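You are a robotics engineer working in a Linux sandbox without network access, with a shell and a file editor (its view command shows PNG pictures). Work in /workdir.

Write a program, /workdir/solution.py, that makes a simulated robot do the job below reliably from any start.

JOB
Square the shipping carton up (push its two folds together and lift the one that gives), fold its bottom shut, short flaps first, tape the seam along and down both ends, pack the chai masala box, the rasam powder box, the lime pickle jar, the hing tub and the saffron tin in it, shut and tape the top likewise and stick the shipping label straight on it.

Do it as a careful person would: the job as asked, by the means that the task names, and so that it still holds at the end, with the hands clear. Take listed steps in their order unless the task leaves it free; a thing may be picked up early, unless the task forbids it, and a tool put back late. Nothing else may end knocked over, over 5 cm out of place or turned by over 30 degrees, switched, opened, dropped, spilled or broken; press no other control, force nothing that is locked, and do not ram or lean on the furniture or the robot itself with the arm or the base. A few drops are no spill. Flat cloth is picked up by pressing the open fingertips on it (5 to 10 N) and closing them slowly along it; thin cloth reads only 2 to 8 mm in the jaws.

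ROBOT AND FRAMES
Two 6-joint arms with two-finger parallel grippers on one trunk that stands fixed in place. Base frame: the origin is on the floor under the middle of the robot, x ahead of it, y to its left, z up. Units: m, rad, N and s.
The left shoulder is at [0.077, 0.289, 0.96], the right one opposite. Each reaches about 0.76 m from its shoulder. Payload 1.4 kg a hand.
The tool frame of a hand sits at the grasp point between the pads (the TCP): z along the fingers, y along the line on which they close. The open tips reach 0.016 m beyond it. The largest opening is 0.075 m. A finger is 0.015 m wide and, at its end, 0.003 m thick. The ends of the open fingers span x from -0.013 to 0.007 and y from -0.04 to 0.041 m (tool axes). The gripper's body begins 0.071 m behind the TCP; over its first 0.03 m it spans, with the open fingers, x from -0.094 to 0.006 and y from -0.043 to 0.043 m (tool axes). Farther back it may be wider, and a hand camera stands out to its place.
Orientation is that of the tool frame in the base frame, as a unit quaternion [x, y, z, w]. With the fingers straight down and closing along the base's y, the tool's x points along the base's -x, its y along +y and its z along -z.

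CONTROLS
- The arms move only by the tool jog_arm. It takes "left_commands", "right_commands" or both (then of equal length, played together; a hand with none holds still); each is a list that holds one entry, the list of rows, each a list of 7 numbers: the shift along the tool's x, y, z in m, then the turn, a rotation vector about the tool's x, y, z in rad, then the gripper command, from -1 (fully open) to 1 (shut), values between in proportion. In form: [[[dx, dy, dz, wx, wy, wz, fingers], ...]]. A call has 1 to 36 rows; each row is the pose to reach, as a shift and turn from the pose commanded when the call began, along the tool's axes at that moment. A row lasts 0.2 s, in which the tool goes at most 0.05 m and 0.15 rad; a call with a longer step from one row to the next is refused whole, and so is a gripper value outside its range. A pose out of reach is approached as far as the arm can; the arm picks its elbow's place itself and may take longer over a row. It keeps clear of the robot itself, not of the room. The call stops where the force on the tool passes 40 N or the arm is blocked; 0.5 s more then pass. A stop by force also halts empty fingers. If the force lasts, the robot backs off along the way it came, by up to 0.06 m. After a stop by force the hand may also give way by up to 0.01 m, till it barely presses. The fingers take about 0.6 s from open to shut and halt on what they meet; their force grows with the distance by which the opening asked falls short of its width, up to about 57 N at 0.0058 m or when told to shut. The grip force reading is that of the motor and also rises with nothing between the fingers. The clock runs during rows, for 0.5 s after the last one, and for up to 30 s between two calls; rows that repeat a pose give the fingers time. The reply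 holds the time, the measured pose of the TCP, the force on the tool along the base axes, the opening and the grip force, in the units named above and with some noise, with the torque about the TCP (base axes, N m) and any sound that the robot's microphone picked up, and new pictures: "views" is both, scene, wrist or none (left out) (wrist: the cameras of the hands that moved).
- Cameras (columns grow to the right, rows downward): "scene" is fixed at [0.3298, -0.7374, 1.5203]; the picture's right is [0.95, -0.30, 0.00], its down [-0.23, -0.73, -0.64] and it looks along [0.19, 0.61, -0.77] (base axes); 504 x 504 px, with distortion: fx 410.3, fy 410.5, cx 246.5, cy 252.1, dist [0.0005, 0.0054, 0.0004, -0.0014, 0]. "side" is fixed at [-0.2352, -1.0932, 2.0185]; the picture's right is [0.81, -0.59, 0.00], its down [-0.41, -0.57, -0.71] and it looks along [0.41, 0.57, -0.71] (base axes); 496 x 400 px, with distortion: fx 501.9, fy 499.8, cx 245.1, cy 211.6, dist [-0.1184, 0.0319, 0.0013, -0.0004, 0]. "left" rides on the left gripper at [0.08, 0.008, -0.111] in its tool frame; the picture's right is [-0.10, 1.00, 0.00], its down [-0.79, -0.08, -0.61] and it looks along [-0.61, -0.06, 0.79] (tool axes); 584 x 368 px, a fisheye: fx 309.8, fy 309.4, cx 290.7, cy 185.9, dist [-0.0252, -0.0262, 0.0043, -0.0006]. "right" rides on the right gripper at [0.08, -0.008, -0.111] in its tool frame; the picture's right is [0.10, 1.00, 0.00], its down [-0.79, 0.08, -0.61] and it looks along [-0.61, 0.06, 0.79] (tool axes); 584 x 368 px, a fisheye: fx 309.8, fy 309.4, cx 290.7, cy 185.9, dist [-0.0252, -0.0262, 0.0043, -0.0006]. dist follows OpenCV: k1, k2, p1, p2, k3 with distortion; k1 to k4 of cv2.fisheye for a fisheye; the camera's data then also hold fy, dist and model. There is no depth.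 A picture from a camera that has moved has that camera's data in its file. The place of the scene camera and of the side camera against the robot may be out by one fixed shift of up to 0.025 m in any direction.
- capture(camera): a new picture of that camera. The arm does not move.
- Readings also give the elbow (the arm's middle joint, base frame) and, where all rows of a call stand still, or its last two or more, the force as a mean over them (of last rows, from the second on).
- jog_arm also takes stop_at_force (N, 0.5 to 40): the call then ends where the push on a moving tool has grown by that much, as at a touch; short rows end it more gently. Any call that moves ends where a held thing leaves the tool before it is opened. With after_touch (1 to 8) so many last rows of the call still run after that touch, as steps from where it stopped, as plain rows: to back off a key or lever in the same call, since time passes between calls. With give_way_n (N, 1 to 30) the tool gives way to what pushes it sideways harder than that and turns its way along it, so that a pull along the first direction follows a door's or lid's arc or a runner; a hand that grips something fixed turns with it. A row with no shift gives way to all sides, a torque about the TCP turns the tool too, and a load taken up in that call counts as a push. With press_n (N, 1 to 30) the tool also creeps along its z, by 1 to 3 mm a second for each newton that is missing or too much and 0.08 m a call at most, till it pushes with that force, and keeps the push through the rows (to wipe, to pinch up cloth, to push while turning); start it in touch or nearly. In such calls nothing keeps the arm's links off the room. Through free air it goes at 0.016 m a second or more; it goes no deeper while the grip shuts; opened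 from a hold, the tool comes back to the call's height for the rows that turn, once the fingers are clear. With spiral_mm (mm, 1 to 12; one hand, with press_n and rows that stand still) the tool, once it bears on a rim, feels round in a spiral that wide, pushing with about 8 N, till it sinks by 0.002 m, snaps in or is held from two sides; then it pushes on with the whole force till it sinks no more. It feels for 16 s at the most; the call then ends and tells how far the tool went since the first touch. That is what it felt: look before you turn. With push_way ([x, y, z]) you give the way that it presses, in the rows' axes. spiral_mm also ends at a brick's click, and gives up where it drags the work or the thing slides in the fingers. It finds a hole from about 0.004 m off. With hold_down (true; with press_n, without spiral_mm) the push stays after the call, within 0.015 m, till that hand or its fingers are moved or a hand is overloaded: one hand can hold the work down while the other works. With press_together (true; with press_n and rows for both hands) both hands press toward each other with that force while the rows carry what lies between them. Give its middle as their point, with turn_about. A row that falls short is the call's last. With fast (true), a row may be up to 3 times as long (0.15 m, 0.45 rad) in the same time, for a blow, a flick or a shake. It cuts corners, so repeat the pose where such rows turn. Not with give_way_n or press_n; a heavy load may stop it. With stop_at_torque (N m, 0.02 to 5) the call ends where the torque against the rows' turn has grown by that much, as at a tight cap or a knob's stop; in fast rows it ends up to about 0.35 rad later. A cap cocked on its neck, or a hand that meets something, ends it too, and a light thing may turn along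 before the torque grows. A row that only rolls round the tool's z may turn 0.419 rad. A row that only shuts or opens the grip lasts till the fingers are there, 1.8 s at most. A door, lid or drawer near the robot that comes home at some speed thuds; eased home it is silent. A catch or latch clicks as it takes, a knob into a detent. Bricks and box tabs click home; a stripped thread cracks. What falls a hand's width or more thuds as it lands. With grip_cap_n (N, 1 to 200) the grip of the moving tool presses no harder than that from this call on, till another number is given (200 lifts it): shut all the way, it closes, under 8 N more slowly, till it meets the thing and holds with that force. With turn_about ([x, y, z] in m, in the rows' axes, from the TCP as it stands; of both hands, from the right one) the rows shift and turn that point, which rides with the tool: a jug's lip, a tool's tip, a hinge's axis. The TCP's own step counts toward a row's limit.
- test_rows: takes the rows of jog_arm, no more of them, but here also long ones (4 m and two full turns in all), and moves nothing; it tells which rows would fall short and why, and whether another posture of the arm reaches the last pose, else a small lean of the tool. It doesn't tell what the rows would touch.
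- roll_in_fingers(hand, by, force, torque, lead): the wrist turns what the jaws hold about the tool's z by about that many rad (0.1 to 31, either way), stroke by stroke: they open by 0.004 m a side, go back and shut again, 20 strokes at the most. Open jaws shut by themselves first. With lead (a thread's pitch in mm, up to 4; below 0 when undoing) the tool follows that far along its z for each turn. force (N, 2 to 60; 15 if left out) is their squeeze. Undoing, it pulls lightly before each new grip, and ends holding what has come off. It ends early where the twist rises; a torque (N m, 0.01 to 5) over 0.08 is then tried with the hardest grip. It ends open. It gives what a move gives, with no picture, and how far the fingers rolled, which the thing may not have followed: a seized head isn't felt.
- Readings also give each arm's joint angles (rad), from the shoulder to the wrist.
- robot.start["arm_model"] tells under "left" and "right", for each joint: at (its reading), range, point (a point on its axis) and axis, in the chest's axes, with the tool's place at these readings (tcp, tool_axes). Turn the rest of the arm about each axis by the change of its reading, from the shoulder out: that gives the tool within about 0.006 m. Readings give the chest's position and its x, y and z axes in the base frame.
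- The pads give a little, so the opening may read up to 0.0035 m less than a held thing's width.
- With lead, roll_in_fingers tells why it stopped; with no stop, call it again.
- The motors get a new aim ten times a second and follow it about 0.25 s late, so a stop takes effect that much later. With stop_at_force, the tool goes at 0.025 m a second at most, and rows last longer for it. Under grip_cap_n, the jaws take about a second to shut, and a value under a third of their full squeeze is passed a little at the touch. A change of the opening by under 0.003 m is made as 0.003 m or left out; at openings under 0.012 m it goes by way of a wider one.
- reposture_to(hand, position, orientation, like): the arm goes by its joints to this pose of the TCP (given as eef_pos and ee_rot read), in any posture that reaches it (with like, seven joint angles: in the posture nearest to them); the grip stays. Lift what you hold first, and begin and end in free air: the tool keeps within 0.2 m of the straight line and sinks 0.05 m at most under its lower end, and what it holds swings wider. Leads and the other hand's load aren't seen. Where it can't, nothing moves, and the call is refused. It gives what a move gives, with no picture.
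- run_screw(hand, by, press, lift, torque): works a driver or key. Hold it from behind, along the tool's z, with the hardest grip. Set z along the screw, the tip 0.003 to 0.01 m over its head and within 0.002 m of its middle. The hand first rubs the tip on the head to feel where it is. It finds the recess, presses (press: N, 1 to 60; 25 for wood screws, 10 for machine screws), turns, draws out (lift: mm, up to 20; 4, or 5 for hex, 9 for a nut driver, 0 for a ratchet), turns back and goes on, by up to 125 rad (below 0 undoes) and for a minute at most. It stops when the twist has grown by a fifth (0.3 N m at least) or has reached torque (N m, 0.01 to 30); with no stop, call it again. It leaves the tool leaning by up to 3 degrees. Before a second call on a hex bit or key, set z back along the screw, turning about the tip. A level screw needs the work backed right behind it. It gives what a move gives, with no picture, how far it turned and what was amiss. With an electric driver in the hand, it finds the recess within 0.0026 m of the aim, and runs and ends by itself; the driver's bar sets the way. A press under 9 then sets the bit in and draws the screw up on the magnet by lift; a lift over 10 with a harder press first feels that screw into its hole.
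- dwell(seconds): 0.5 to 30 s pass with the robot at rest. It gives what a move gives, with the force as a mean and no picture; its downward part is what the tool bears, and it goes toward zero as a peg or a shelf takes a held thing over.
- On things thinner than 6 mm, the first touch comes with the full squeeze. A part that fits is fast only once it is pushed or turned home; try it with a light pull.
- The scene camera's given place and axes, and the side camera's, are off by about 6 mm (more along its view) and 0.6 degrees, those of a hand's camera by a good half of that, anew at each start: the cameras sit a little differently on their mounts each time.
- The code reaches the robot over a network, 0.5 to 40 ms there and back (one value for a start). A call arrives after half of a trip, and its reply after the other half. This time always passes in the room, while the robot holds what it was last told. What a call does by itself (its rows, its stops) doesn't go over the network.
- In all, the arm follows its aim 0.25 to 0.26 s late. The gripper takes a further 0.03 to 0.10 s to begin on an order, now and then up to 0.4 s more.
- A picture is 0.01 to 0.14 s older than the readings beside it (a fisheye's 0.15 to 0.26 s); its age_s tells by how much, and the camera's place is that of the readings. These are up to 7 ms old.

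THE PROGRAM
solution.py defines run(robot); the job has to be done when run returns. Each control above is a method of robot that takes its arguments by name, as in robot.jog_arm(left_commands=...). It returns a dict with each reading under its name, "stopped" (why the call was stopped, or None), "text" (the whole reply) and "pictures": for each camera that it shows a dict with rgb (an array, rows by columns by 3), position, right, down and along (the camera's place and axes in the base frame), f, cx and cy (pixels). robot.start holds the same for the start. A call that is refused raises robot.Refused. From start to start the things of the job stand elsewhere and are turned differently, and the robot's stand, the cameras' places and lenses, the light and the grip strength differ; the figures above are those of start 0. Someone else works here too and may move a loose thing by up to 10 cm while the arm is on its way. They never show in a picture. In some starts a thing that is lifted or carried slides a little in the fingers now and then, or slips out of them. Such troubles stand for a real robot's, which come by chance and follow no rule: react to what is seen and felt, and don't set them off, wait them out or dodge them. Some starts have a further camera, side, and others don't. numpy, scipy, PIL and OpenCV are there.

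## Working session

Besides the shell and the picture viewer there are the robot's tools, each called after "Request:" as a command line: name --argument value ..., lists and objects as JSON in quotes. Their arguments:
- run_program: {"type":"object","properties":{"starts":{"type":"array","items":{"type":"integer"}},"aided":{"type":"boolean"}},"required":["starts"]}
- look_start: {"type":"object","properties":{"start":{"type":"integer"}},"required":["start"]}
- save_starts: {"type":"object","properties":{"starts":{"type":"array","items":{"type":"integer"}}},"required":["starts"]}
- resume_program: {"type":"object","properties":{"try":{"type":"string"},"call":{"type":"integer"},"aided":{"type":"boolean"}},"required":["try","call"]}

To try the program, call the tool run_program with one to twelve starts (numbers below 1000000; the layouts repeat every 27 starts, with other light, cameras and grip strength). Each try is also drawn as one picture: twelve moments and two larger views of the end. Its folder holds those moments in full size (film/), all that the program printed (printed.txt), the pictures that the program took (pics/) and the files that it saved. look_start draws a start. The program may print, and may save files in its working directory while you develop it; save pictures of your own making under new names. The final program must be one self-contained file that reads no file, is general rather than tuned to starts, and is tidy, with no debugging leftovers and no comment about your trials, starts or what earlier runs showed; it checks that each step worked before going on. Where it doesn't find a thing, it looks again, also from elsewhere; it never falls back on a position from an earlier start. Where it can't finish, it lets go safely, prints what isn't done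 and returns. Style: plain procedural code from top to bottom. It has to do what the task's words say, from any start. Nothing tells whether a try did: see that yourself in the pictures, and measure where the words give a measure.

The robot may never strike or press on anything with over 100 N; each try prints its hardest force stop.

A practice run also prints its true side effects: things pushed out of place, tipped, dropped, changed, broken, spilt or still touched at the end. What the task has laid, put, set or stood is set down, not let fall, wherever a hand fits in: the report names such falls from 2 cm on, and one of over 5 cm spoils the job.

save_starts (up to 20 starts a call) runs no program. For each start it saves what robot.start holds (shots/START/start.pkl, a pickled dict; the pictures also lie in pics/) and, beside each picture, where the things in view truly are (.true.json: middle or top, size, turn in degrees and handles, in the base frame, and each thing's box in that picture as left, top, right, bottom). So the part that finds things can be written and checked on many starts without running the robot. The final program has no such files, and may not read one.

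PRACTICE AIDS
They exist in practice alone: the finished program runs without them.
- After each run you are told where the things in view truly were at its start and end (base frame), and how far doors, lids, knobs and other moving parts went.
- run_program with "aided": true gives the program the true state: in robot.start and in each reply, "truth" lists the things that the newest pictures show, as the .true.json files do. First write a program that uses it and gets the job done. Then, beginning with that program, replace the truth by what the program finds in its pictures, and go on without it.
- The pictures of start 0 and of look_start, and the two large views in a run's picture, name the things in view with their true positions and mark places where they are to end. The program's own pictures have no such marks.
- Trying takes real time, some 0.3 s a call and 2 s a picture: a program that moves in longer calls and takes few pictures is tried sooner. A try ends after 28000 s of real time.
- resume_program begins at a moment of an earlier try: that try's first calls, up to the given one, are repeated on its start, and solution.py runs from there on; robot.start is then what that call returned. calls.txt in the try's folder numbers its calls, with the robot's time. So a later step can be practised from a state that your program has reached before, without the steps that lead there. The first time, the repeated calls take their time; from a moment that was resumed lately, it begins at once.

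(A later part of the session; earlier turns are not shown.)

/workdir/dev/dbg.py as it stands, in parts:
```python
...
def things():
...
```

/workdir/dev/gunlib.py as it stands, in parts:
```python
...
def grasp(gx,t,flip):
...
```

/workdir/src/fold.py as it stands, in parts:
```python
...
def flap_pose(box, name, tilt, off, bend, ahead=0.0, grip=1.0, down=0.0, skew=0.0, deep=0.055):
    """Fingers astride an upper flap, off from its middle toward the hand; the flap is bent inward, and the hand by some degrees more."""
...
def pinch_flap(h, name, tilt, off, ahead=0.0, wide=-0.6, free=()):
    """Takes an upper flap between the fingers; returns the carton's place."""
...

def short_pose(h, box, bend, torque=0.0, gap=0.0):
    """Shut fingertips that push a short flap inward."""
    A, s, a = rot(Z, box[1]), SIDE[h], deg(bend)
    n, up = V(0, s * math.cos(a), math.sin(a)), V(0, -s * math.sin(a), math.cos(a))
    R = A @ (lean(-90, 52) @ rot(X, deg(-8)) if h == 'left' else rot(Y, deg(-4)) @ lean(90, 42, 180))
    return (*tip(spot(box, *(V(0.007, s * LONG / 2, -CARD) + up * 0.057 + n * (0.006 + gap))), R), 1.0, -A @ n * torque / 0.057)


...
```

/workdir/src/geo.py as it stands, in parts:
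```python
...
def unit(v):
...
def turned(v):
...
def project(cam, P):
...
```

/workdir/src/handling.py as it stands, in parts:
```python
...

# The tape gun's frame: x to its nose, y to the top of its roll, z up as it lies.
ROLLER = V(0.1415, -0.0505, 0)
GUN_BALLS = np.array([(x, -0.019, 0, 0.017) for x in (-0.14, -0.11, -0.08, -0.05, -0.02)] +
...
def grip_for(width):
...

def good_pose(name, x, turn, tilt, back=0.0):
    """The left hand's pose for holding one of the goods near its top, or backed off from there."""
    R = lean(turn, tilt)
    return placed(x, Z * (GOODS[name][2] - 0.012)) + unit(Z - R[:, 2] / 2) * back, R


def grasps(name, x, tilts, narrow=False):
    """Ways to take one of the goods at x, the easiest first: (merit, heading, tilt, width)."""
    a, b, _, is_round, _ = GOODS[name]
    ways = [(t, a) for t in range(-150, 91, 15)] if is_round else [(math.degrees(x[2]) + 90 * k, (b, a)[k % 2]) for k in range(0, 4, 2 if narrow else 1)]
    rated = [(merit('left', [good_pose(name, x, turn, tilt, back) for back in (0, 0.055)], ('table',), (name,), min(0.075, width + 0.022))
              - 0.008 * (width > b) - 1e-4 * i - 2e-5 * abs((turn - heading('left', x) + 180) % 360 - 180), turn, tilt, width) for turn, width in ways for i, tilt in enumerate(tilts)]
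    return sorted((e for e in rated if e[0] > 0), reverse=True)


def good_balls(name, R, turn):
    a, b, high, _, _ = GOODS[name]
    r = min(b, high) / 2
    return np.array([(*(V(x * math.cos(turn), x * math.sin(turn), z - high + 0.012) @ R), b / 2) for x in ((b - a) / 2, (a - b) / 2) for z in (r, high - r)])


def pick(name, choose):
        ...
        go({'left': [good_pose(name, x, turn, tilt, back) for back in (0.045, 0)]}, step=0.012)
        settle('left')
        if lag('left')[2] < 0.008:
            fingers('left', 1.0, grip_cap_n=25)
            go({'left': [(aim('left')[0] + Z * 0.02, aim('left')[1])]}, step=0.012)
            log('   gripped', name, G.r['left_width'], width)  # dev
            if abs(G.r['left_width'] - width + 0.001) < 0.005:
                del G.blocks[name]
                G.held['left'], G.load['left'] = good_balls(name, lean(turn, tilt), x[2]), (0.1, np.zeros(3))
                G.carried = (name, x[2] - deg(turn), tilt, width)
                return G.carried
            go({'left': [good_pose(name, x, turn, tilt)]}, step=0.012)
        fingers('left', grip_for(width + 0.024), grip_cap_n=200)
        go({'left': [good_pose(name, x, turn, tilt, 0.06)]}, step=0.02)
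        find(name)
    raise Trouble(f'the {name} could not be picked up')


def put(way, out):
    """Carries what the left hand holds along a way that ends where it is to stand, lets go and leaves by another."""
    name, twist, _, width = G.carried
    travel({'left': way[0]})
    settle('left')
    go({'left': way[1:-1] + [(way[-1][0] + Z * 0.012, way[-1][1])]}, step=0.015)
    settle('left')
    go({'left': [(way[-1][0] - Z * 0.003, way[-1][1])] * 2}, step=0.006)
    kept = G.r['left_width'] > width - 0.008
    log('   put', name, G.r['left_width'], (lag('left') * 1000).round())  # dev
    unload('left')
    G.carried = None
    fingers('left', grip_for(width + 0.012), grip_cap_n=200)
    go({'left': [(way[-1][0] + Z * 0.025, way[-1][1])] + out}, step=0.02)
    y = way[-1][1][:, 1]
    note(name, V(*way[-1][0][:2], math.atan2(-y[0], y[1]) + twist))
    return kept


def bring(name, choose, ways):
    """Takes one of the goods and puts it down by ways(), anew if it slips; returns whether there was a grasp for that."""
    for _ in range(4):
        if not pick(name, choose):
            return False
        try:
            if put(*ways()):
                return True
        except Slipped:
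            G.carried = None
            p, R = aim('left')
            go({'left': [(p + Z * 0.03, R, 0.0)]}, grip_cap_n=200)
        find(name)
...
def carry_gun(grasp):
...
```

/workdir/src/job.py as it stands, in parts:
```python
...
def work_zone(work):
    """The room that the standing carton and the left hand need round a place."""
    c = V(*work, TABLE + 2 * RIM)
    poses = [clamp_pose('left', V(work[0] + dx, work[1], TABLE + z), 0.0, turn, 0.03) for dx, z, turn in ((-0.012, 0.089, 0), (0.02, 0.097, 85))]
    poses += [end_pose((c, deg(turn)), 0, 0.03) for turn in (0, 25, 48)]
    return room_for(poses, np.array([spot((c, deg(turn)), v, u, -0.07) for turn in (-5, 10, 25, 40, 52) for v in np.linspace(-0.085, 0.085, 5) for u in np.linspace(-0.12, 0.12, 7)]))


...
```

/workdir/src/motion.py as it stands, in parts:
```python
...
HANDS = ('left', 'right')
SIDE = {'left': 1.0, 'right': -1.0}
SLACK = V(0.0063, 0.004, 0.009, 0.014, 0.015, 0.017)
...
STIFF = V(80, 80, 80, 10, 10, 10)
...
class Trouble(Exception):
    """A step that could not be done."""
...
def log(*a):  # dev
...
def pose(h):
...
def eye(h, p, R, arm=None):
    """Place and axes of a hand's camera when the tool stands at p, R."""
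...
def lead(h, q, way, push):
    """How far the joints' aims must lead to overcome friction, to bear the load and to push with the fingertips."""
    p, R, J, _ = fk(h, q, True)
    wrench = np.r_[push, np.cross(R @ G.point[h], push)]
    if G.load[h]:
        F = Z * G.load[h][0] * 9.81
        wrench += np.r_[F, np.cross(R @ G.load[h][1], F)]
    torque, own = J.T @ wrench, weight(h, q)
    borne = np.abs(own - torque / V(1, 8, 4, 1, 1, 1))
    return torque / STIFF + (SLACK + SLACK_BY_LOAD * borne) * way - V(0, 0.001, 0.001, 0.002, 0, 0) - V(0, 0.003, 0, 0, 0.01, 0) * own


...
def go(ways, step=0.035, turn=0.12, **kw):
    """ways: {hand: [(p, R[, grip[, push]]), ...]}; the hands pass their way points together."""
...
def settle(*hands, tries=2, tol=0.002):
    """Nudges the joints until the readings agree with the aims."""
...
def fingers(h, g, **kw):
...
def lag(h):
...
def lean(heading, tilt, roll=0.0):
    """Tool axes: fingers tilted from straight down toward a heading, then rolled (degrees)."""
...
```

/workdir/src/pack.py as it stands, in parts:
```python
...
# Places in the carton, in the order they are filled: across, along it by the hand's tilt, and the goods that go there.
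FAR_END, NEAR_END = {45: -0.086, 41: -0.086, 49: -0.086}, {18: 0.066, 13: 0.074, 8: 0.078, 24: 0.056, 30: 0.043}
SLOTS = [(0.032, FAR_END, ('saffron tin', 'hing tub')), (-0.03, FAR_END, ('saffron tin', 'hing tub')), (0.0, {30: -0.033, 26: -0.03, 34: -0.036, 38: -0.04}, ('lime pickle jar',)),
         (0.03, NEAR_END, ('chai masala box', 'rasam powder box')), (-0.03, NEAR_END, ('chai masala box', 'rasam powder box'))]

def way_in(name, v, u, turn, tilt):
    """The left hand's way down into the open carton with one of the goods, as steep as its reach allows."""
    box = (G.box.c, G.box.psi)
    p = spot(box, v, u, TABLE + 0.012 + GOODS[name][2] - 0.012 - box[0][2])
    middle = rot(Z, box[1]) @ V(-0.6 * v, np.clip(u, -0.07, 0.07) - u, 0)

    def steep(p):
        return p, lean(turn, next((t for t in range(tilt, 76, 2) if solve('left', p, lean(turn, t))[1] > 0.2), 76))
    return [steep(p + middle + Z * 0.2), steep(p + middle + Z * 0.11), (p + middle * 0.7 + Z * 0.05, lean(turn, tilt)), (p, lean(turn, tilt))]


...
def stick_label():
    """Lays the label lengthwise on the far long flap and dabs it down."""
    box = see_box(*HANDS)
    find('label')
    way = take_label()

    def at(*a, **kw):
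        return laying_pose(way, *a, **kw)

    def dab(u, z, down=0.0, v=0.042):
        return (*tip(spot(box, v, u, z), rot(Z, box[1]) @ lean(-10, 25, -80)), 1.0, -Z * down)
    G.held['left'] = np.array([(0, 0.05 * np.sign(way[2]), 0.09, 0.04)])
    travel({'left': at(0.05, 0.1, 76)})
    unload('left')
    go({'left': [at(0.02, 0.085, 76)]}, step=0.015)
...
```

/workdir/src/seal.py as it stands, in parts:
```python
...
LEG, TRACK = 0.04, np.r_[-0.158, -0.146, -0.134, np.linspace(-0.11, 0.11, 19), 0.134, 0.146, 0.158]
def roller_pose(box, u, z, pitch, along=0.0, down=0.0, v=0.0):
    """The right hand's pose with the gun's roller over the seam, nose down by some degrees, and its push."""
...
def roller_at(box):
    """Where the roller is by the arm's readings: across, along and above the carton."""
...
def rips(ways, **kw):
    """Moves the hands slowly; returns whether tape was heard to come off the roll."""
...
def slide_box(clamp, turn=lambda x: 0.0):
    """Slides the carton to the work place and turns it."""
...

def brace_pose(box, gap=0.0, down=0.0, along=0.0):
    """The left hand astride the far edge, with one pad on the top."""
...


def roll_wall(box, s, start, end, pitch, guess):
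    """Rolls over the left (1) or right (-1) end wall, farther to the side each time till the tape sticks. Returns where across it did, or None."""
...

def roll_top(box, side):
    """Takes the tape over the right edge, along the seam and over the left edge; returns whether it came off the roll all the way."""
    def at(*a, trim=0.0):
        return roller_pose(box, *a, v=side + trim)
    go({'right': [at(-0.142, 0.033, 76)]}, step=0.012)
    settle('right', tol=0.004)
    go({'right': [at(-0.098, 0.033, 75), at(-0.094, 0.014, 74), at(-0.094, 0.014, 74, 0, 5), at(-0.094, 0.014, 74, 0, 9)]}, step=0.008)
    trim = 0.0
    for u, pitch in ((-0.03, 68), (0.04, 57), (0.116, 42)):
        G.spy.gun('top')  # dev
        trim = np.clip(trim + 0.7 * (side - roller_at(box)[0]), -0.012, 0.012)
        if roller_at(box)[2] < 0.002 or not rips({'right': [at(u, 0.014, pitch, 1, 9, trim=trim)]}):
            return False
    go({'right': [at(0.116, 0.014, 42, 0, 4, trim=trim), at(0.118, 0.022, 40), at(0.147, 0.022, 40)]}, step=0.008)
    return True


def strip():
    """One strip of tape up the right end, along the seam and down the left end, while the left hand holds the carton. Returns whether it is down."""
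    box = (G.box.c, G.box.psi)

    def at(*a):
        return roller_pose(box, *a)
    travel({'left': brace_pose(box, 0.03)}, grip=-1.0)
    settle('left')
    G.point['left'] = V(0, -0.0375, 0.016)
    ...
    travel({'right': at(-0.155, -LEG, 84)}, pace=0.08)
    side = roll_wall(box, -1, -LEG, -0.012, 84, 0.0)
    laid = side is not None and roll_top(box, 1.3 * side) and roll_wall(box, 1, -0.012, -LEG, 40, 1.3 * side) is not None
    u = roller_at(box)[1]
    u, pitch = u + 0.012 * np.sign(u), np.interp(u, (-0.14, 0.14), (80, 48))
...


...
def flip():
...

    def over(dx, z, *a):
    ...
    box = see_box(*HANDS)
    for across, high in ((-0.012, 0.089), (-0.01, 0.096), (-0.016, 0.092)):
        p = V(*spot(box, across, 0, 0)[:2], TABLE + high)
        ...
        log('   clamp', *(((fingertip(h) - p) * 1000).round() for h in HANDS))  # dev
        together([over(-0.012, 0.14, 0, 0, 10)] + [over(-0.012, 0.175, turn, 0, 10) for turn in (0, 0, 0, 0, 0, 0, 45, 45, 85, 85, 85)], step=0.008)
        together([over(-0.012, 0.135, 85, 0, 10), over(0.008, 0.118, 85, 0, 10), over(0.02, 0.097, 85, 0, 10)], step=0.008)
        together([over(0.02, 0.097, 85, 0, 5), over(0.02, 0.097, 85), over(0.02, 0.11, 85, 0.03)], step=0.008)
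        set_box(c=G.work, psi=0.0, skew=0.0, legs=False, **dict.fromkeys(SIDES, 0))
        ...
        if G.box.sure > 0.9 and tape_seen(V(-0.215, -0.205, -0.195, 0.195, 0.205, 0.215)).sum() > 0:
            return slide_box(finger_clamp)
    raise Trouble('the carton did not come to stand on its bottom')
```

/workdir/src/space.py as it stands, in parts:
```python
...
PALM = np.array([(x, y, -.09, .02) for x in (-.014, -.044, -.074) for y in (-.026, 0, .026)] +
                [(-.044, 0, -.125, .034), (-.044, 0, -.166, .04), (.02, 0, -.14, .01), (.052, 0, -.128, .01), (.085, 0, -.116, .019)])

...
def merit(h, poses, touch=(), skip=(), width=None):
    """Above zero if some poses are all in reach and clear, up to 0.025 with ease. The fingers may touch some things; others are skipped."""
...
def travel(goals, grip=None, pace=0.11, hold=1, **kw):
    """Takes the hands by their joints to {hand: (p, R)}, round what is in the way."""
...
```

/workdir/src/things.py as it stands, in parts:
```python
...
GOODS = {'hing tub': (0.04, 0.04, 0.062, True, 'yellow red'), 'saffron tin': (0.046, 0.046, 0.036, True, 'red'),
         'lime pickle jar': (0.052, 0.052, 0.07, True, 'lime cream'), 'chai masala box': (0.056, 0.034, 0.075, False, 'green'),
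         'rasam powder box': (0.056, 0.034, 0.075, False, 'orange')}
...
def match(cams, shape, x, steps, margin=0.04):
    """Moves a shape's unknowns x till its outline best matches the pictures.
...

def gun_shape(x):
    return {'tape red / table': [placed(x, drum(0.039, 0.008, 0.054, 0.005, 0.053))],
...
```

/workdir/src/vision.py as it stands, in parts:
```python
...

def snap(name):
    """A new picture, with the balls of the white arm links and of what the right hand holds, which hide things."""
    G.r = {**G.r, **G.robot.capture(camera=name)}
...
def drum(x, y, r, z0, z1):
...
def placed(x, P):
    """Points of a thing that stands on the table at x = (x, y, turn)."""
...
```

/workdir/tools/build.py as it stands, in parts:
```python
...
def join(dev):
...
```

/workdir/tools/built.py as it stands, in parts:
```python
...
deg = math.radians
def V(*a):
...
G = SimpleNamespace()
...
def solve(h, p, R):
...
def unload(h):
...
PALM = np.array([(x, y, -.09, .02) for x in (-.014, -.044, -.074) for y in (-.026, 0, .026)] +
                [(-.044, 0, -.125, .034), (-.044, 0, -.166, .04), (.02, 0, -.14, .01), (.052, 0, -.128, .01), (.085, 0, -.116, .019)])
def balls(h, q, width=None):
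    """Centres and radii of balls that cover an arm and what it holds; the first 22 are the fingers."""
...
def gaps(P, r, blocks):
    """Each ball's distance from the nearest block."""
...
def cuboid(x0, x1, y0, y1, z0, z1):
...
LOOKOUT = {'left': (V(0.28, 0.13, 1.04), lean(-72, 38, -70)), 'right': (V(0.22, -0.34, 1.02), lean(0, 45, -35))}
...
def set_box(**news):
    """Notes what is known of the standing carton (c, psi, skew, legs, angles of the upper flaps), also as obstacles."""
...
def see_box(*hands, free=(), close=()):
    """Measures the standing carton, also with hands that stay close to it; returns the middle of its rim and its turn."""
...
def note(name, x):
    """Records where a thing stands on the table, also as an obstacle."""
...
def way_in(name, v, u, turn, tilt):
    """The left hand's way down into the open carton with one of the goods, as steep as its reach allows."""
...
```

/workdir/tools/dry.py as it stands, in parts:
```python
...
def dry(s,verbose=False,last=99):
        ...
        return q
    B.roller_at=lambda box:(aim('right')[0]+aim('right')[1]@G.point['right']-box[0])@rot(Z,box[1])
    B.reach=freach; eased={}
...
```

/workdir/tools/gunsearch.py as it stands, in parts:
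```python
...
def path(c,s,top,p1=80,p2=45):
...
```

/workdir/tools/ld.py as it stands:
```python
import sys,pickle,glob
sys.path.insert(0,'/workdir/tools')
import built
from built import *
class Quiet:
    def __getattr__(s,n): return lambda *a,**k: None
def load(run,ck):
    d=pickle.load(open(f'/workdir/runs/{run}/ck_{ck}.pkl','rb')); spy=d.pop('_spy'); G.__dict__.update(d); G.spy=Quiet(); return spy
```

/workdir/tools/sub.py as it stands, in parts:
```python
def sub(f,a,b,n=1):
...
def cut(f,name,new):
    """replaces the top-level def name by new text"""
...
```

```bash
cd /workdir; cat > /tmp/a.py <<'EOF'
import sys; sys.path.insert(0,'/workdir/tools')
from ld import *
import built
names=[f'F{i}' for i in range(22)]+[f'P{i}' for i in range(len(PALM))]+['w4','w3','el','f1','f2','f3','f4']
for s,c,psi,cases in ((9,(.436,-.146),-2,[('saffron tin',.032,-.086,-72,49,.046)]),(9,(.44,-.153),0,[('hing tub',-.03,-.086,-90,49,.04),('lime pickle jar',0,-.04,-70,38,.052),('chai masala box',.03,.043,-90,30,.034),('rasam powder box',-.03,.066,-90,18,.034)]),
    (12,(.447,-.143),3,[('saffron tin',.032,-.086,-67,49,.046)]),(12,(.455,-.149),5,[('hing tub',-.03,-.086,-90,49,.04),('lime pickle jar',0,-.04,-70,38,.052),('chai masala box',.03,.056,-75,24,.034),('rasam powder box',-.03,.066,-85,18,.034)])):
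    load(f'100_start{s}',6); set_box(c=V(*c),psi=deg(psi)); unload('left')
    for n,v,u,turn,tilt,w in cases:
        way=way_in(n,v,u,turn,tilt); out=[]
        for p,R in way:
            q,m=solve('left',p,R); P,r=balls('left',q,w+.012); best=min((g,k,i) for k,b in G.blocks.items() if k[:5] in('wall ','flap ') for i,g in enumerate(gaps(P,r,[b])))
            out.append(f"t{math.degrees(math.acos(-R[2,2])):.0f} m{m:.2f} {names[best[2]]}-{best[1]} {best[0]*1e3:.0f}")
        print(s,n[:5],' | '.join(out))
EOF
python3 /tmp/a.py; ls runs/100_start9/calls.txt; sed -n '293,302p' runs/100_start9/calls.txt | cut -c1-200; ls runs/07*/pics | head -0; ls -d runs/068* runs/069* runs/070*
```

```text
9 saffr t53 m0.24 F11-flap right 47 | t49 m0.51 F12-flap right 20 | t49 m0.56 F12-wall right 15 | t49 m0.31 F10-flap far 2
9 hing  t61 m0.28 P13-flap left 55 | t53 m0.36 P13-flap left 25 | t49 m0.38 F19-flap near 18 | t49 m0.49 F21-flap near 4
9 lime  t52 m0.32 P13-flap near 73 | t44 m0.40 P13-flap left 13 | t38 m0.23 P13-flap left 9 | t38 m0.44 P13-flap left 9
9 chai  t50 m0.34 F0-flap far 85 | t36 m0.21 F4-flap far 38 | t30 m0.03 F7-flap far 21 | t30 m0.17 P11-flap left -2
9 rasam t40 m0.23 F11-flap near 84 | t26 m0.21 F4-flap left 40 | t18 m0.22 F18-flap near 21 | t18 m0.55 P3-flap near 7
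12 saffr t53 m0.34 F11-flap right 47 | t49 m0.55 F12-flap right 20 | t49 m0.60 F12-wall right 15 | t49 m0.37 F10-flap far 2
12 hing  t63 m0.32 P13-flap left 52 | t53 m0.21 P13-flap left 26 | t49 m0.22 F20-flap near 19 | t49 m0.36 F21-flap near 4
12 lime  t52 m0.28 P13-flap left 72 | t44 m0.36 P13-flap left 10 | t38 m0.14 P13-flap left 5 | t38 m0.40 P13-flap left 5
12 chai  t40 m0.23 F0-flap far 84 | t30 m0.35 F3-flap far 40 | t24 m0.18 F9-flap far 19 | t24 m0.27 F10-flap far -0
12 rasam t38 m0.29 F11-flap near 84 | t26 m0.33 F4-flap left 40 | t18 m0.33 F19-flap near 21 | t18 m0.59 P3-flap near 7
runs/100_start9/calls.txt
293 530.4 s jog_arm
294 533.0 s jog_arm
295 533.9 s jog_arm
296 539.6 s jog_arm
297 540.6 s jog_arm
298 541.5 s jog_arm
299 545.1 s jog_arm
300 546.0 s jog_arm
301 547.0 s jog_arm
302 548.3 s jog_arm
runs/068_start5
runs/069_start5
runs/070_start5
```

```bash
cd /workdir; RUN=100_start9 tools/m.py 3 '/workdir/runs/100_start9/film/07_590s.png' '/workdir/runs/100_start9/film/08_680s.png' '/workdir/runs/100_start12/film/07_*.png' 2>&1 | tail -1; ls runs/100_start12/film
```

```text
3 (400, 1920, 3)
00_0s.png
01_58s.png
02_121s.png
03_219s.png
04_351s.png
05_454s.png
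06_523s.png
07_598s.png
08_686s.png
09_771s.png
10_829s.png
11_903s.png
```

```bash
cd /workdir; cat > /tmp/a.py <<'EOF'
import sys; sys.path.insert(0,'/workdir/tools')
from ld import *
along=V(-.61,0,.79); down=V(-.79,0,-.61)
CAM=np.array([(*(V(.08,0,-.111)-along*.012+down*a+Y*b),.012) for a in(-.011,.011) for b in(-.011,.011)])
HB=np.vstack([PALM[-3:-1],CAM]); tiles=[]
for s in (0,1,2,3,5,9):
    load(f'100_start{s}',4)
    f=sorted(glob.glob(f'/workdir/runs/100_start{s}/d_box_*.pkl'))[0]; d=pickle.load(open(f,'rb')); cams={c['name']:c for c in d['cams']}
    for h,n in (('right','scene'),('left','scene')):
        p0,R0=eye(h,np.zeros(3),np.eye(3)); R=cams[h]['R']@R0.T; p=cams[h]['p']-R@p0; c=cams[n]; k=4 if h=='right' else 6
        im=cv2.resize(np.clip((c['rgb'][...,::-1]/255.)**.55*255,0,255).astype(np.uint8),None,fx=k,fy=k,interpolation=cv2.INTER_CUBIC)
        for b in HB:
            P=p+R@(b[:3]+V(0,.008*SIDE[h]*(b[0]>.06),0)); px=(project(c,P)+.5)*k; cv2.circle(im,tuple(map(int,px)),int(b[3]*c['f'][0]*k/np.linalg.norm(P-c['p'])),(0,255,0),1)
        m=((project(c,p+R@V(.02,0,-.1))+.5)*k).astype(int); im=np.pad(im,((600,600),(600,600),(0,0)))
        t=im[m[1]+400:m[1]+800,m[0]+400:m[0]+800]
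        if t.shape==(400,400,3) and t.mean()>40: tiles.append(t)
print(len(tiles)); tiles=(tiles+[tiles[0]*0]*8)[:8]
cv2.imwrite('/workdir/v/a.png',np.vstack([np.hstack(tiles[:4]),np.hstack(tiles[4:])]))
EOF
python3 /tmp/a.py
```

```text
9
```

View /workdir/v/a.png

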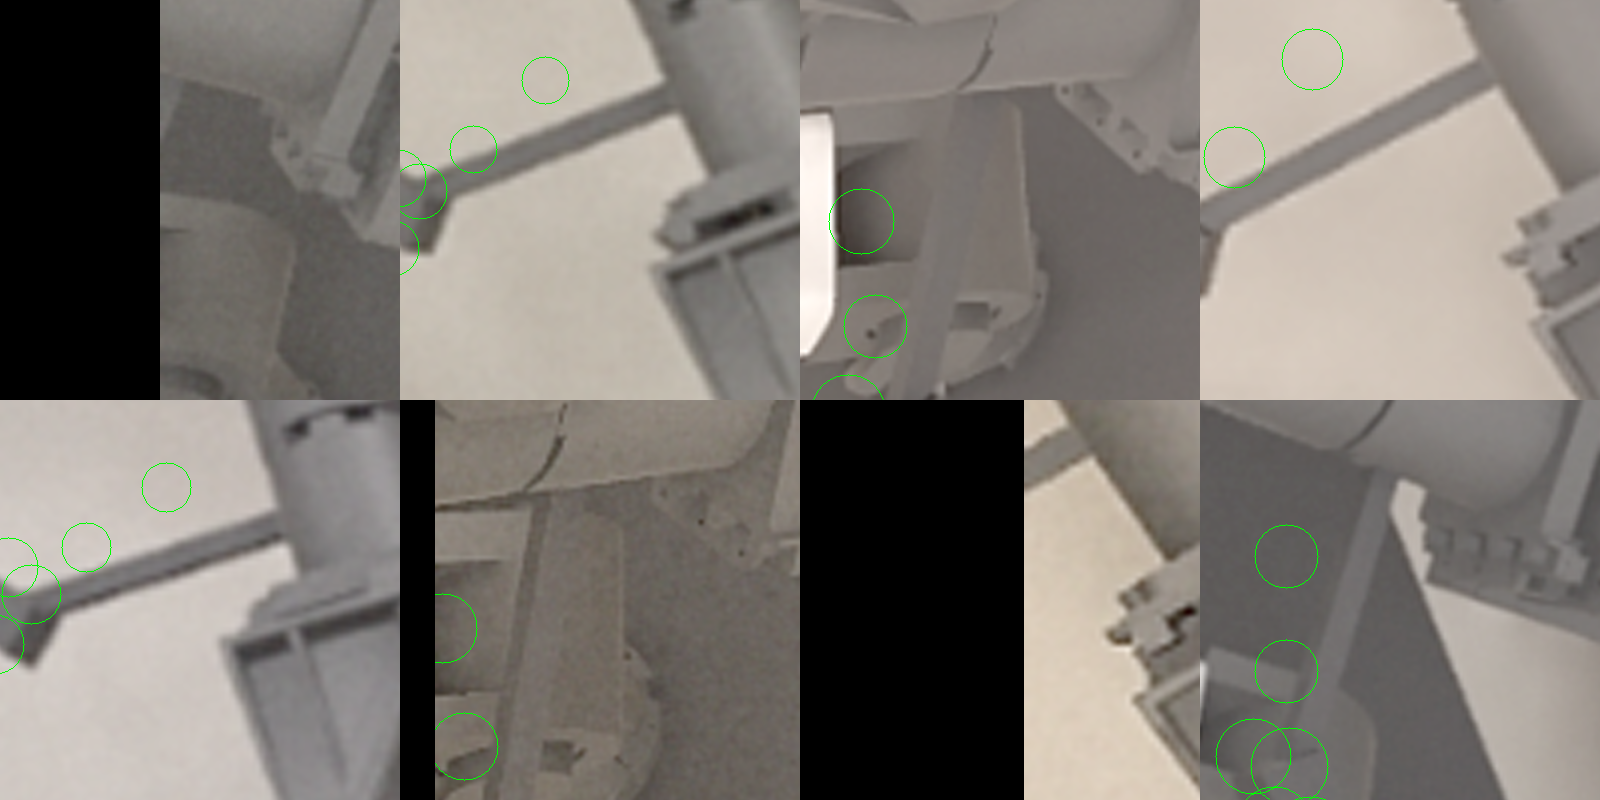

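```bash
cd /workdir; cat > /tmp/a.py <<'EOF'
import sys; sys.path.insert(0,'/workdir/tools')
from ld import *
along=V(-.61,0,.79); down=V(-.79,0,-.61)
tiles=[]
for s in (0,1,2,3,5,9,12,7):
    load(f'100_start{s}',4)
    f=sorted(glob.glob(f'/workdir/runs/100_start{s}/d_box_*.pkl'))[0]; d=pickle.load(open(f,'rb')); cams={c['name']:c for c in d['cams']}
    for h,n in (('left','scene'),('right','side')):
        if n not in cams: continue
        p0,R0=eye(h,np.zeros(3),np.eye(3)); R=cams[h]['R']@R0.T; p=cams[h]['p']-R@p0; c=cams[n]; k=5
        im=cv2.resize(np.clip((c['rgb'][...,::-1]/255.)**.55*255,0,255).astype(np.uint8),None,fx=k,fy=k,interpolation=cv2.INTER_CUBIC)
        pj=lambda P:((project(c,p+np.array(P)@R.T)+.5)*k).astype(np.int32)
        cv2.polylines(im,[pj([(-.02,0,-.117),(.08,0,-.117)])],False,(0,0,255),1)
        cv2.polylines(im,[pj([(0,0,0),(0,0,-.17)])],False,(255,0,0),1)
        cv2.polylines(im,[cv2.convexHull(pj([V(.08,.008*SIDE[h],-.111)-along*a+down*b+Y*e for a in(0,.024) for b in(-.021,.021) for e in(-.021,.021)]))],True,(0,255,0),1)
        cv2.polylines(im,[cv2.convexHull(pj(cuboid(-.094,.006,-.043,.043,-.101,-.071)))],True,(0,255,255),1)
        m=pj(V(.01,0,-.09)); im=np.pad(im,((600,600),(600,600),(0,0)))
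        t=im[m[1]+380:m[1]+820,m[0]+360:m[0]+840]
        if t.shape==(440,480,3) and (t.sum(2)==0).mean()<.2: tiles.append(t)
print(len(tiles)); tiles=(tiles+[tiles[0]*0]*8)[:6]
cv2.imwrite('/workdir/v/a.png',np.vstack([np.hstack(tiles[:3]),np.hstack(tiles[3:])]))
EOF
python3 /tmp/a.py
```

```text
13
```

View /workdir/v/a.png

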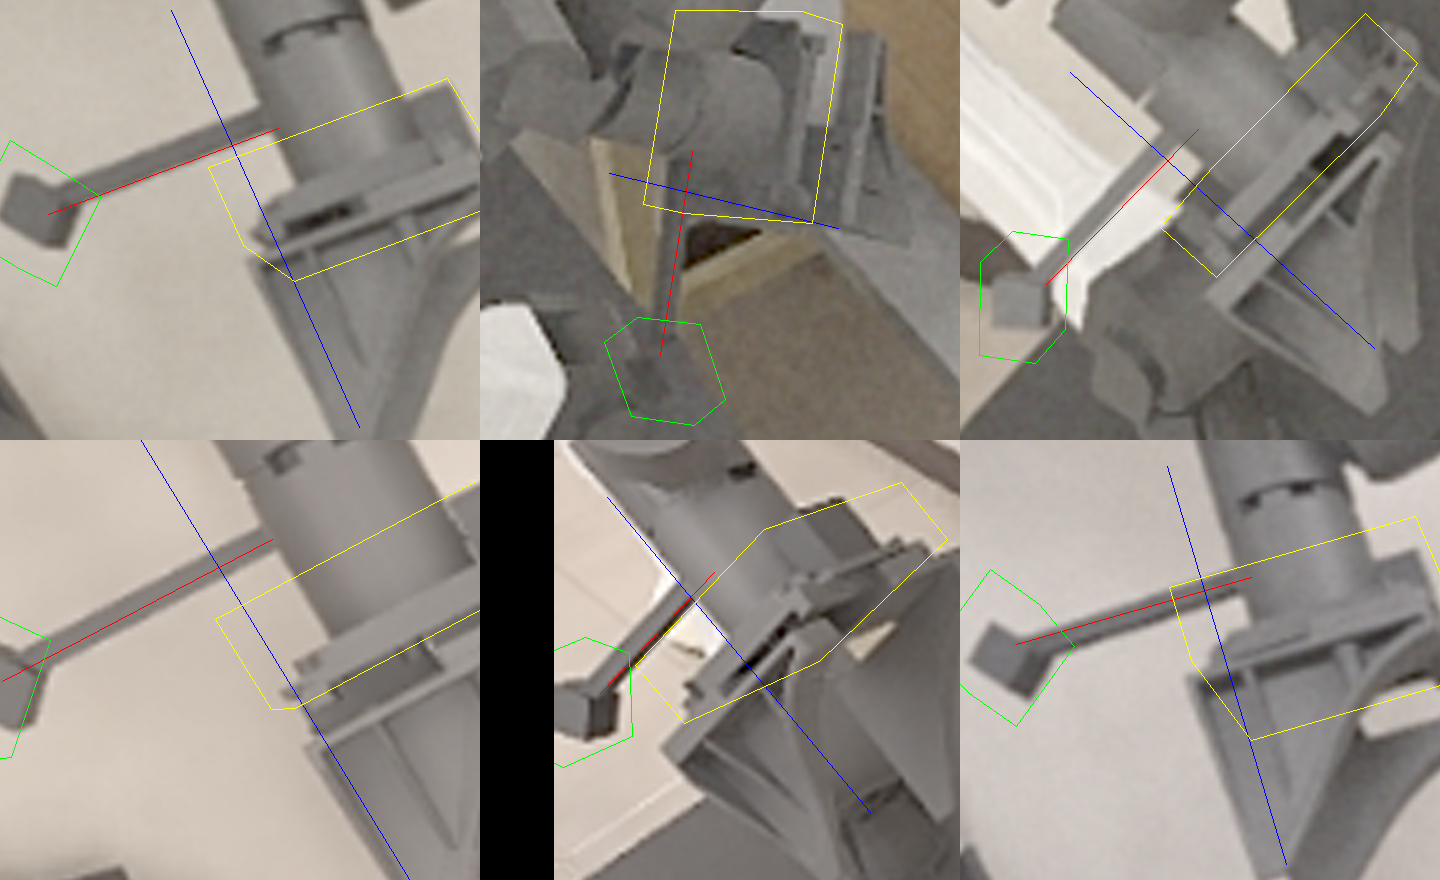

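```bash
cd /workdir
cat > /tmp/e3.py <<'EOF'
import sys; sys.path.insert(0,'/workdir/tools')
from sub import *
sub('space.py',"""[(-.044, 0, -.125, .034), (-.044, 0, -.166, .04), (.02, 0, -.14, .01), (.052, 0, -.128, .01), (.085, 0, -.116, .019)])""",
"""[(-.044, 0, -.125, .034), (-.044, 0, -.166, .04), (.087, 0, -.12, .019)] + [(x, 0, -.119, .007) for x in (0, .012, .024, .036, .048, .06)])""")
sub('motion.py',"""    return torque / STIFF + (SLACK""","""    give = torque / STIFF
    give *= 0.115 / max(0.115, np.linalg.norm(J[:3] @ give))
    return give + (SLACK""")
sub('motion.py',"to bear the load and to push with the fingertips.\"\"\"","to bear the load and to push with the fingertips.\n\n    The robot takes too long a lead for a blocked arm, so it is capped.\"\"\"")
# goods
cut('handling.py','good_pose','''
def grip_height(name, tilt):
    """How high above its foot one of the goods is held; the boxes by their very top, so that the hand's camera clears the carton's flaps."""
    return GOODS[name][2] - (0.003 if tilt <= 30 and not GOODS[name][3] else 0.012)


def good_pose(name, x, turn, tilt, back=0.0):
    """The left hand's pose for holding one of the goods, or backed off from there."""
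    R = lean(turn, tilt)
    return placed(x, Z * grip_height(name, tilt)) + unit(Z - R[:, 2] / 2) * back, R
''')
sub('handling.py',"for back in (0, 0.055)], ('table',), (name,), min(0.075","for back in (0, 0.028, 0.055)], ('table',), (name,), min(0.075")
cut('handling.py','good_balls','''
def good_balls(name, x, turn, tilt):
    """Balls, in the tool's frame, that cover one of the goods once it is taken at x."""
    a, b, high, _, _ = GOODS[name]
    (p, R), r = good_pose(name, x, turn, tilt), min(b, high) / 2
    return np.array([(*((placed(x, V(along, 0, z)) - p) @ R), b / 2) for along in ((b - a) / 2, (a - b) / 2) for z in (r, high - r)])
''')
sub('handling.py',"good_balls(name, lean(turn, tilt), x[2])","good_balls(name, x, turn, tilt)")
cut('handling.py','put','''
def put(way, out):
    """Carries what the left hand holds along a way that ends where it is to stand, lets go and leaves by another.

    Where something stops it short of that, it is lifted and lowered again a little to one side."""
    name, twist, _, width = G.carried
    p, R = way[-1]
    back = unit(R[:, 0] * (1, 1, 0))
    travel({'left': way[0]})
    settle('left')
    go({'left': way[1:-1]}, step=0.015) if way[2:] else None
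    for shift in (0 * Z, 0.008 * back, 0.008 * (back + R[:, 1]), 0.008 * (back - R[:, 1]), -0.006 * back):
        go({'left': [(p + shift + Z * up, R) for up in (0.04, 0.012)]}, step=0.012)
        if lag('left')[2] < 0.008:
            settle('left')
        go({'left': [(p + shift - Z * 0.003, R)] * 2}, step=0.006)
        log('   put', name, G.r['left_width'], (lag('left') * 1000).round())  # dev
        if lag('left')[2] < 0.013:
            break
        G.bias['left'] = np.zeros(6)
    if lag('left')[2] > 0.035:
        go({'left': way[-2::-1]}, step=0.02)
        raise Trouble(f'the {name} does not go down to its place')
    kept, p = G.r['left_width'] > width - 0.008, p + shift
    unload('left')
    G.carried = None
    fingers('left', grip_for(width + 0.012), grip_cap_n=200)
    go({'left': [(p + Z * 0.025, R)] + out}, step=0.02)
    note(name, V(*p[:2], math.atan2(-R[0, 1], R[1, 1]) + twist))
    return kept
''')
sub('handling.py',"""    go({'left': way[1:-1]}, step=0.015) if way[2:] else None
""","""    go({'left': way[:-1]}, step=0.015)
""")
sub('pack.py',"""FAR_END, NEAR_END = {45: -0.086, 41: -0.086, 49: -0.086}, {18: 0.066, 13: 0.074, 8: 0.078, 24: 0.056, 30: 0.043}
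SLOTS = [(0.032, FAR_END, ('saffron tin', 'hing tub')), (-0.03, FAR_END, ('saffron tin', 'hing tub')), (0.0, {30: -0.033, 26: -0.03, 34: -0.036, 38: -0.04}, ('lime pickle jar',)),
         (0.03, NEAR_END, ('chai masala box', 'rasam powder box')), (-0.03, NEAR_END, ('chai masala box', 'rasam powder box'))]""",
"""FAR_END, MIDDLE = {45: -0.091, 41: -0.089, 49: -0.092}, {30: -0.031, 26: -0.028, 34: -0.033, 38: -0.035}
NEAR_END = {18: 0.075, 13: 0.08, 8: 0.08, 24: 0.068, 30: 0.06}
SMALL, BOXES = ('saffron tin', 'hing tub'), ('chai masala box', 'rasam powder box')
SLOTS = [(0.029, FAR_END, SMALL), (-0.031, FAR_END, SMALL), (-0.002, MIDDLE, ('lime pickle jar',)), (0.022, NEAR_END, BOXES), (-0.032, NEAR_END, BOXES)]""")
sub('pack.py',"TABLE + 0.012 + GOODS[name][2] - 0.012 - box[0][2]","TABLE + 0.013 + grip_height(name, tilt) - box[0][2]")
sub('pack.py',"np.clip(u, -0.07, 0.07) - u, 0)","np.clip(u - 0.02 * (abs(u) < 0.05), -0.07, 0.06) - u, 0)")
# flip
sub('seal.py',"((-0.012, 0.089), (-0.01, 0.096), (-0.016, 0.092))","((-0.026, 0.1), (-0.03, 0.097), (-0.022, 0.102))")
sub('seal.py',"[over(-0.012, 0.14, 0, 0, 10)] + [over(-0.012, 0.175, turn","[over(-0.024, 0.14, 0, 0, 10)] + [over(-0.02, 0.175, turn")
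sub('seal.py',"[over(-0.012, 0.135, 85, 0, 10), over(0.008, 0.118, 85, 0, 10), over(0.02, 0.097, 85, 0, 10)]","[over(-0.02, 0.14, 85, 0, 10), over(0.01, 0.12, 85, 0, 10), over(0.035, 0.087, 85, 0, 10)]")
sub('seal.py',"[over(0.02, 0.097, 85, 0, 5), over(0.02, 0.097, 85), over(0.02, 0.11, 85, 0.03)]","[over(0.035, 0.087, 85, 0, 5), over(0.035, 0.087, 85), over(0.035, 0.1, 85, 0.03)]")
sub('job.py',"((-0.012, 0.089, 0), (0.02, 0.097, 85))","((-0.026, 0.1, 0), (0.035, 0.087, 85))")
sub('seal.py',"""        box = see_box(*HANDS)
        log('   legs'""","""        box = see_box(*HANDS, free=HANDS)
        log('   legs'""")
sub('seal.py',"""            return slide_box(finger_clamp)""","""            straighten()
            return slide_box(finger_clamp)""")
sub('fold.py',"def short_pose(","""def straighten():
    \"\"\"Bends short flaps that lean into the open carton back upright.\"\"\"
    for name, ahead in (('right', 0), ('left', 15)):
        for more in (0, 8):
            bend = G.box.flaps[name]
            if bend > 12:
                box = pinch_flap('right', name, 30, 0.0, ahead, -1.0)

                def at(bend, **kw):
                    return flap_pose(box, name, 30, 0.0, bend, **kw)
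                go({'right': [at(bend, down=3), at(0, down=5), at(-0.8 * bend - more, down=5), at(0, down=1), at(0, grip=0.0), at(0, grip=0.0, deep=0.125)]}, step=0.01, turn=0.08)
                set_box(**{name: 0})
                see_box(*HANDS, free=HANDS)


def short_pose(""")
# tape
sub('vision.py','''def snap(name):
    """A new picture, with the balls of the white arm links and of what the right hand holds, which hide things."""''','''def snap(name):
    """A new picture, with the balls of the white arm links (18) and of what the right hand holds, which hide things."""''')
cut('things.py','gun_shape','''
# The tape gun's roll, its hub and its handle, in its frame: x to its nose, y to the top of its roll, z up as it lies.
ROLL, HUB, HANDLE = drum(0.039, 0.008, 0.054, -0.024, 0.024), drum(0.039, 0.008, 0.038, 0.024, 0.026), cuboid(-0.1535, -0.025, -0.029, -0.009, -0.016, 0.016)


def gun_shape(x):
    return {'tape red / table': [placed(x, ROLL + Z * 0.029)], 'red / table card': [placed(x, lump + Z * 0.029) for lump in (HUB, HANDLE)]}
''')
sub('handling.py',"# The tape gun's frame: x to its nose, y to the top of its roll, z up as it lies.\n","# The gun's roller, and balls that cover the gun.\n")
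sub('seal.py',"def brace_pose(","""def sight_gun(box):
    \"\"\"Holds the gun over the carton and measures how it sits in the hand.\"\"\"
    travel({'right': roller_pose(box, -0.02, 0.04, 68)}, pace=0.08)
    travel({'left': LOOKOUT['left']}, grip=1.0, hold=2)
    settle('right')
    cams = [dict(cam, arms=cam['arms'][:18]) for cam in map(snap, ('left', *G.watchers))]
    p, R = pose('right')
    A = R @ G.grasp[1].T

    def gun(x):
        return p + A @ (x[:3] - G.grasp[0]), A @ turned(V(x[3], x[4], 0))

    def shape(x):
        at, B = gun(x)
        return {kind: [at + lump @ B.T] for kind, lump in (('tape red / drab paper', ROLL), ('red / drab paper tape', HUB), ('red / drab paper', HANDLE))}
    x, pure, full = match(cams, shape, np.zeros(5), (0.005, 0.005, 0.005, 0.02, 0.04), 0.03)
    G.spy.gun('before sight')  # dev
    log('   sighted', (x[:3] * 1000).round(), np.degrees(x[3:]).round(1), pure, full)  # dev
    if pure > 0.85 and full > 0.3:
        at, B = gun(x - V(0.003, -0.002, 0, 0, 0))
        carry_gun((B.T @ (p - at), B.T @ R))
    G.spy.gun('sighted')  # dev
    go({'right': [roller_pose(box, -0.1, 0.06, 70), roller_pose(box, -0.17, 0.05, 76)]}, step=0.025)


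def brace_pose(""")
sub('seal.py',"""        return roller_pose(box, *a)
    travel({'left': brace_pose""","""        return roller_pose(box, *a)
    sight_gun(box)
    travel({'left': brace_pose""")
cut('seal.py','roll_top','''
def roll_top(box, side):
    """Takes the tape over the right edge, along the seam and over the left edge.

    Returns how much higher than expected the roller ran, or None if the tape did not come off the roll all the way."""
    def at(*a, trim=0.0):
        return roller_pose(box, *a, v=side + trim)
    go({'right': [at(-0.142, 0.033, 76)]}, step=0.012)
    settle('right', tol=0.004)
    go({'right': [at(-0.106, 0.033, 75), at(-0.103, 0.014, 74), at(-0.103, 0.014, 74, 0, 5), at(-0.103, 0.014, 74, 0, 9)]}, step=0.008)
    trim = rise = 0.0
    for u, pitch in ((-0.03, 68), (0.04, 57), (0.116, 42)):
        G.spy.gun('top')  # dev
        v, _, z = roller_at(box)
        trim, rise = np.clip(trim + 0.7 * (side - v), -0.012, 0.012), np.clip(z - 0.016, -0.004, 0.012)
        if z < 0.002 or not rips({'right': [at(u, 0.014 + rise, pitch, 1, 9, trim=trim)]}):
            return None
    go({'right': [at(0.116, 0.014 + rise, 42, 0, 4, trim=trim), at(0.118, 0.022 + rise, 40), at(0.147, 0.022 + rise, 40)]}, step=0.008)
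    return rise
''')
sub('seal.py',"""    side = roll_wall(box, -1, -LEG, -0.012, 84, 0.0)
    laid = side is not None and roll_top(box, 1.3 * side) and roll_wall(box, 1, -0.012, -LEG, 40, 1.3 * side) is not None
""","""    side = roll_wall(box, -1, -LEG, -0.008, 84, 0.0)
    rise = None if side is None else roll_top(box, 1.3 * side)
    laid = rise is not None and roll_wall(box, 1, rise - 0.008, rise - LEG, 40, 1.3 * side) is not None
""")
EOF
python3 /tmp/e3.py; python3 tools/build.py; sed -i 's/B.roller_at=lambda/B.sight_gun=lambda b:None; B.roller_at=lambda/' tools/dry.py
cat > /tmp/a.py <<'EOF'
import sys; sys.path.insert(0,'/workdir/tools')
from ld import *
names=[f'F{i}' for i in range(22)]+[f'P{i}' for i in range(len(PALM))]+['w4','w3','el','f1','f2','f3','f4']
load('100_start9',6); unload('left')
for c in ((.44,-.14),(.455,-.155),(.425,-.17)):
  for psi in (0,10,20):
    set_box(c=V(*c),psi=deg(psi)); out=[]
    for (v,tilts,kinds),n in zip(SLOTS,('saffron tin','hing tub','lime pickle jar','chai masala box','rasam powder box')):
        w=GOODS[n][1]; e,tw,t=max((merit('left',way_in(n,v,u,psi-90+tw,t)[1:],(),('table',*GOODS),w+.012),tw,t) for t,u in tilts.items() for tw in (0,5,-5,10,-10,15,-15,20))
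        L=[]
        for p,R in way_in(n,v,tilts[t],psi-90+tw,t)[1:]:
            q,m=solve('left',p,R); P,r=balls('left',q,w+.012); L.append((min((g,k,i) for k,b in G.blocks.items() if k[:5] in('wall ','flap ') for i,g in enumerate(gaps(P,r,[b]))),m))
        b=min(l[0] for l in L); out.append(f"{e*1e3:.0f} tw{tw} t{t} {names[b[2]]}-{b[1][5:]} m{min(l[1] for l in L):.2f}")
    print(c,psi,' | '.join(out))
EOF
python3 /tmp/a.py
```

```text
(0.44, -0.14) 0 -0 tw15 t49 F12-right m0.16 | 3 tw-5 t49 F21-near m0.35 | 0 tw20 t38 P11-left m0.32 | -0 tw0 t24 P13-left m0.20 | 3 tw0 t18 P13-left m0.22
(0.44, -0.14) 10 2 tw10 t49 F12-right m0.09 | 3 tw-5 t49 F21-near m0.20 | 0 tw20 t38 P11-left m0.31 | 3 tw5 t18 P13-left m0.10 | 4 tw10 t13 P0-near m0.13
(0.44, -0.14) 20 2 tw5 t49 F10-far m0.14 | 3 tw-5 t49 F21-near m0.34 | 0 tw20 t38 P11-left m0.25 | 3 tw0 t18 P13-left m0.33 | 5 tw0 t13 F21-near m0.22
(0.455, -0.155) 0 -17 tw20 t49 f4-near m-0.15 | 1 tw5 t49 F18-near m0.25 | -16 tw20 t38 P11-left m-0.14 | -3 tw20 t30 P13-left m0.29 | -0 tw0 t24 P13-left m0.28
(0.455, -0.155) 10 -16 tw20 t49 f4-near m-0.15 | 1 tw5 t49 F18-near m0.27 | -16 tw20 t38 P11-left m-0.14 | -1 tw5 t24 P13-left m0.11 | 0 tw20 t18 P2-left m0.10
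(0.455, -0.155) 20 -17 tw20 t49 f4-left m-0.15 | -4 tw10 t49 P0-near m0.16 | -18 tw20 t38 P11-left m-0.17 | -0 tw0 t24 P13-left m0.25 | 3 tw0 t18 P13-left m0.14
(0.425, -0.17) 0 -11 tw20 t49 f4-near m-0.08 | 3 tw0 t49 F21-near m0.28 | -10 tw20 t38 P11-left m-0.07 | -1 tw10 t24 P13-left m0.11 | 2 tw10 t18 P13-left m0.14
(0.425, -0.17) 10 -11 tw20 t49 f4-left m-0.07 | 3 tw-5 t49 F21-near m0.12 | -11 tw20 t38 P11-left m-0.08 | -0 tw0 t24 P13-left m0.38 | 3 tw0 t18 P13-left m0.28
(0.425, -0.17) 20 -11 tw15 t49 f4-left m-0.08 | 3 tw0 t49 F21-near m0.22 | -13 tw15 t38 P11-left m-0.10 | 2 tw15 t18 F10-far m0.10 | 3 tw0 t18 P13-left m0.29
```

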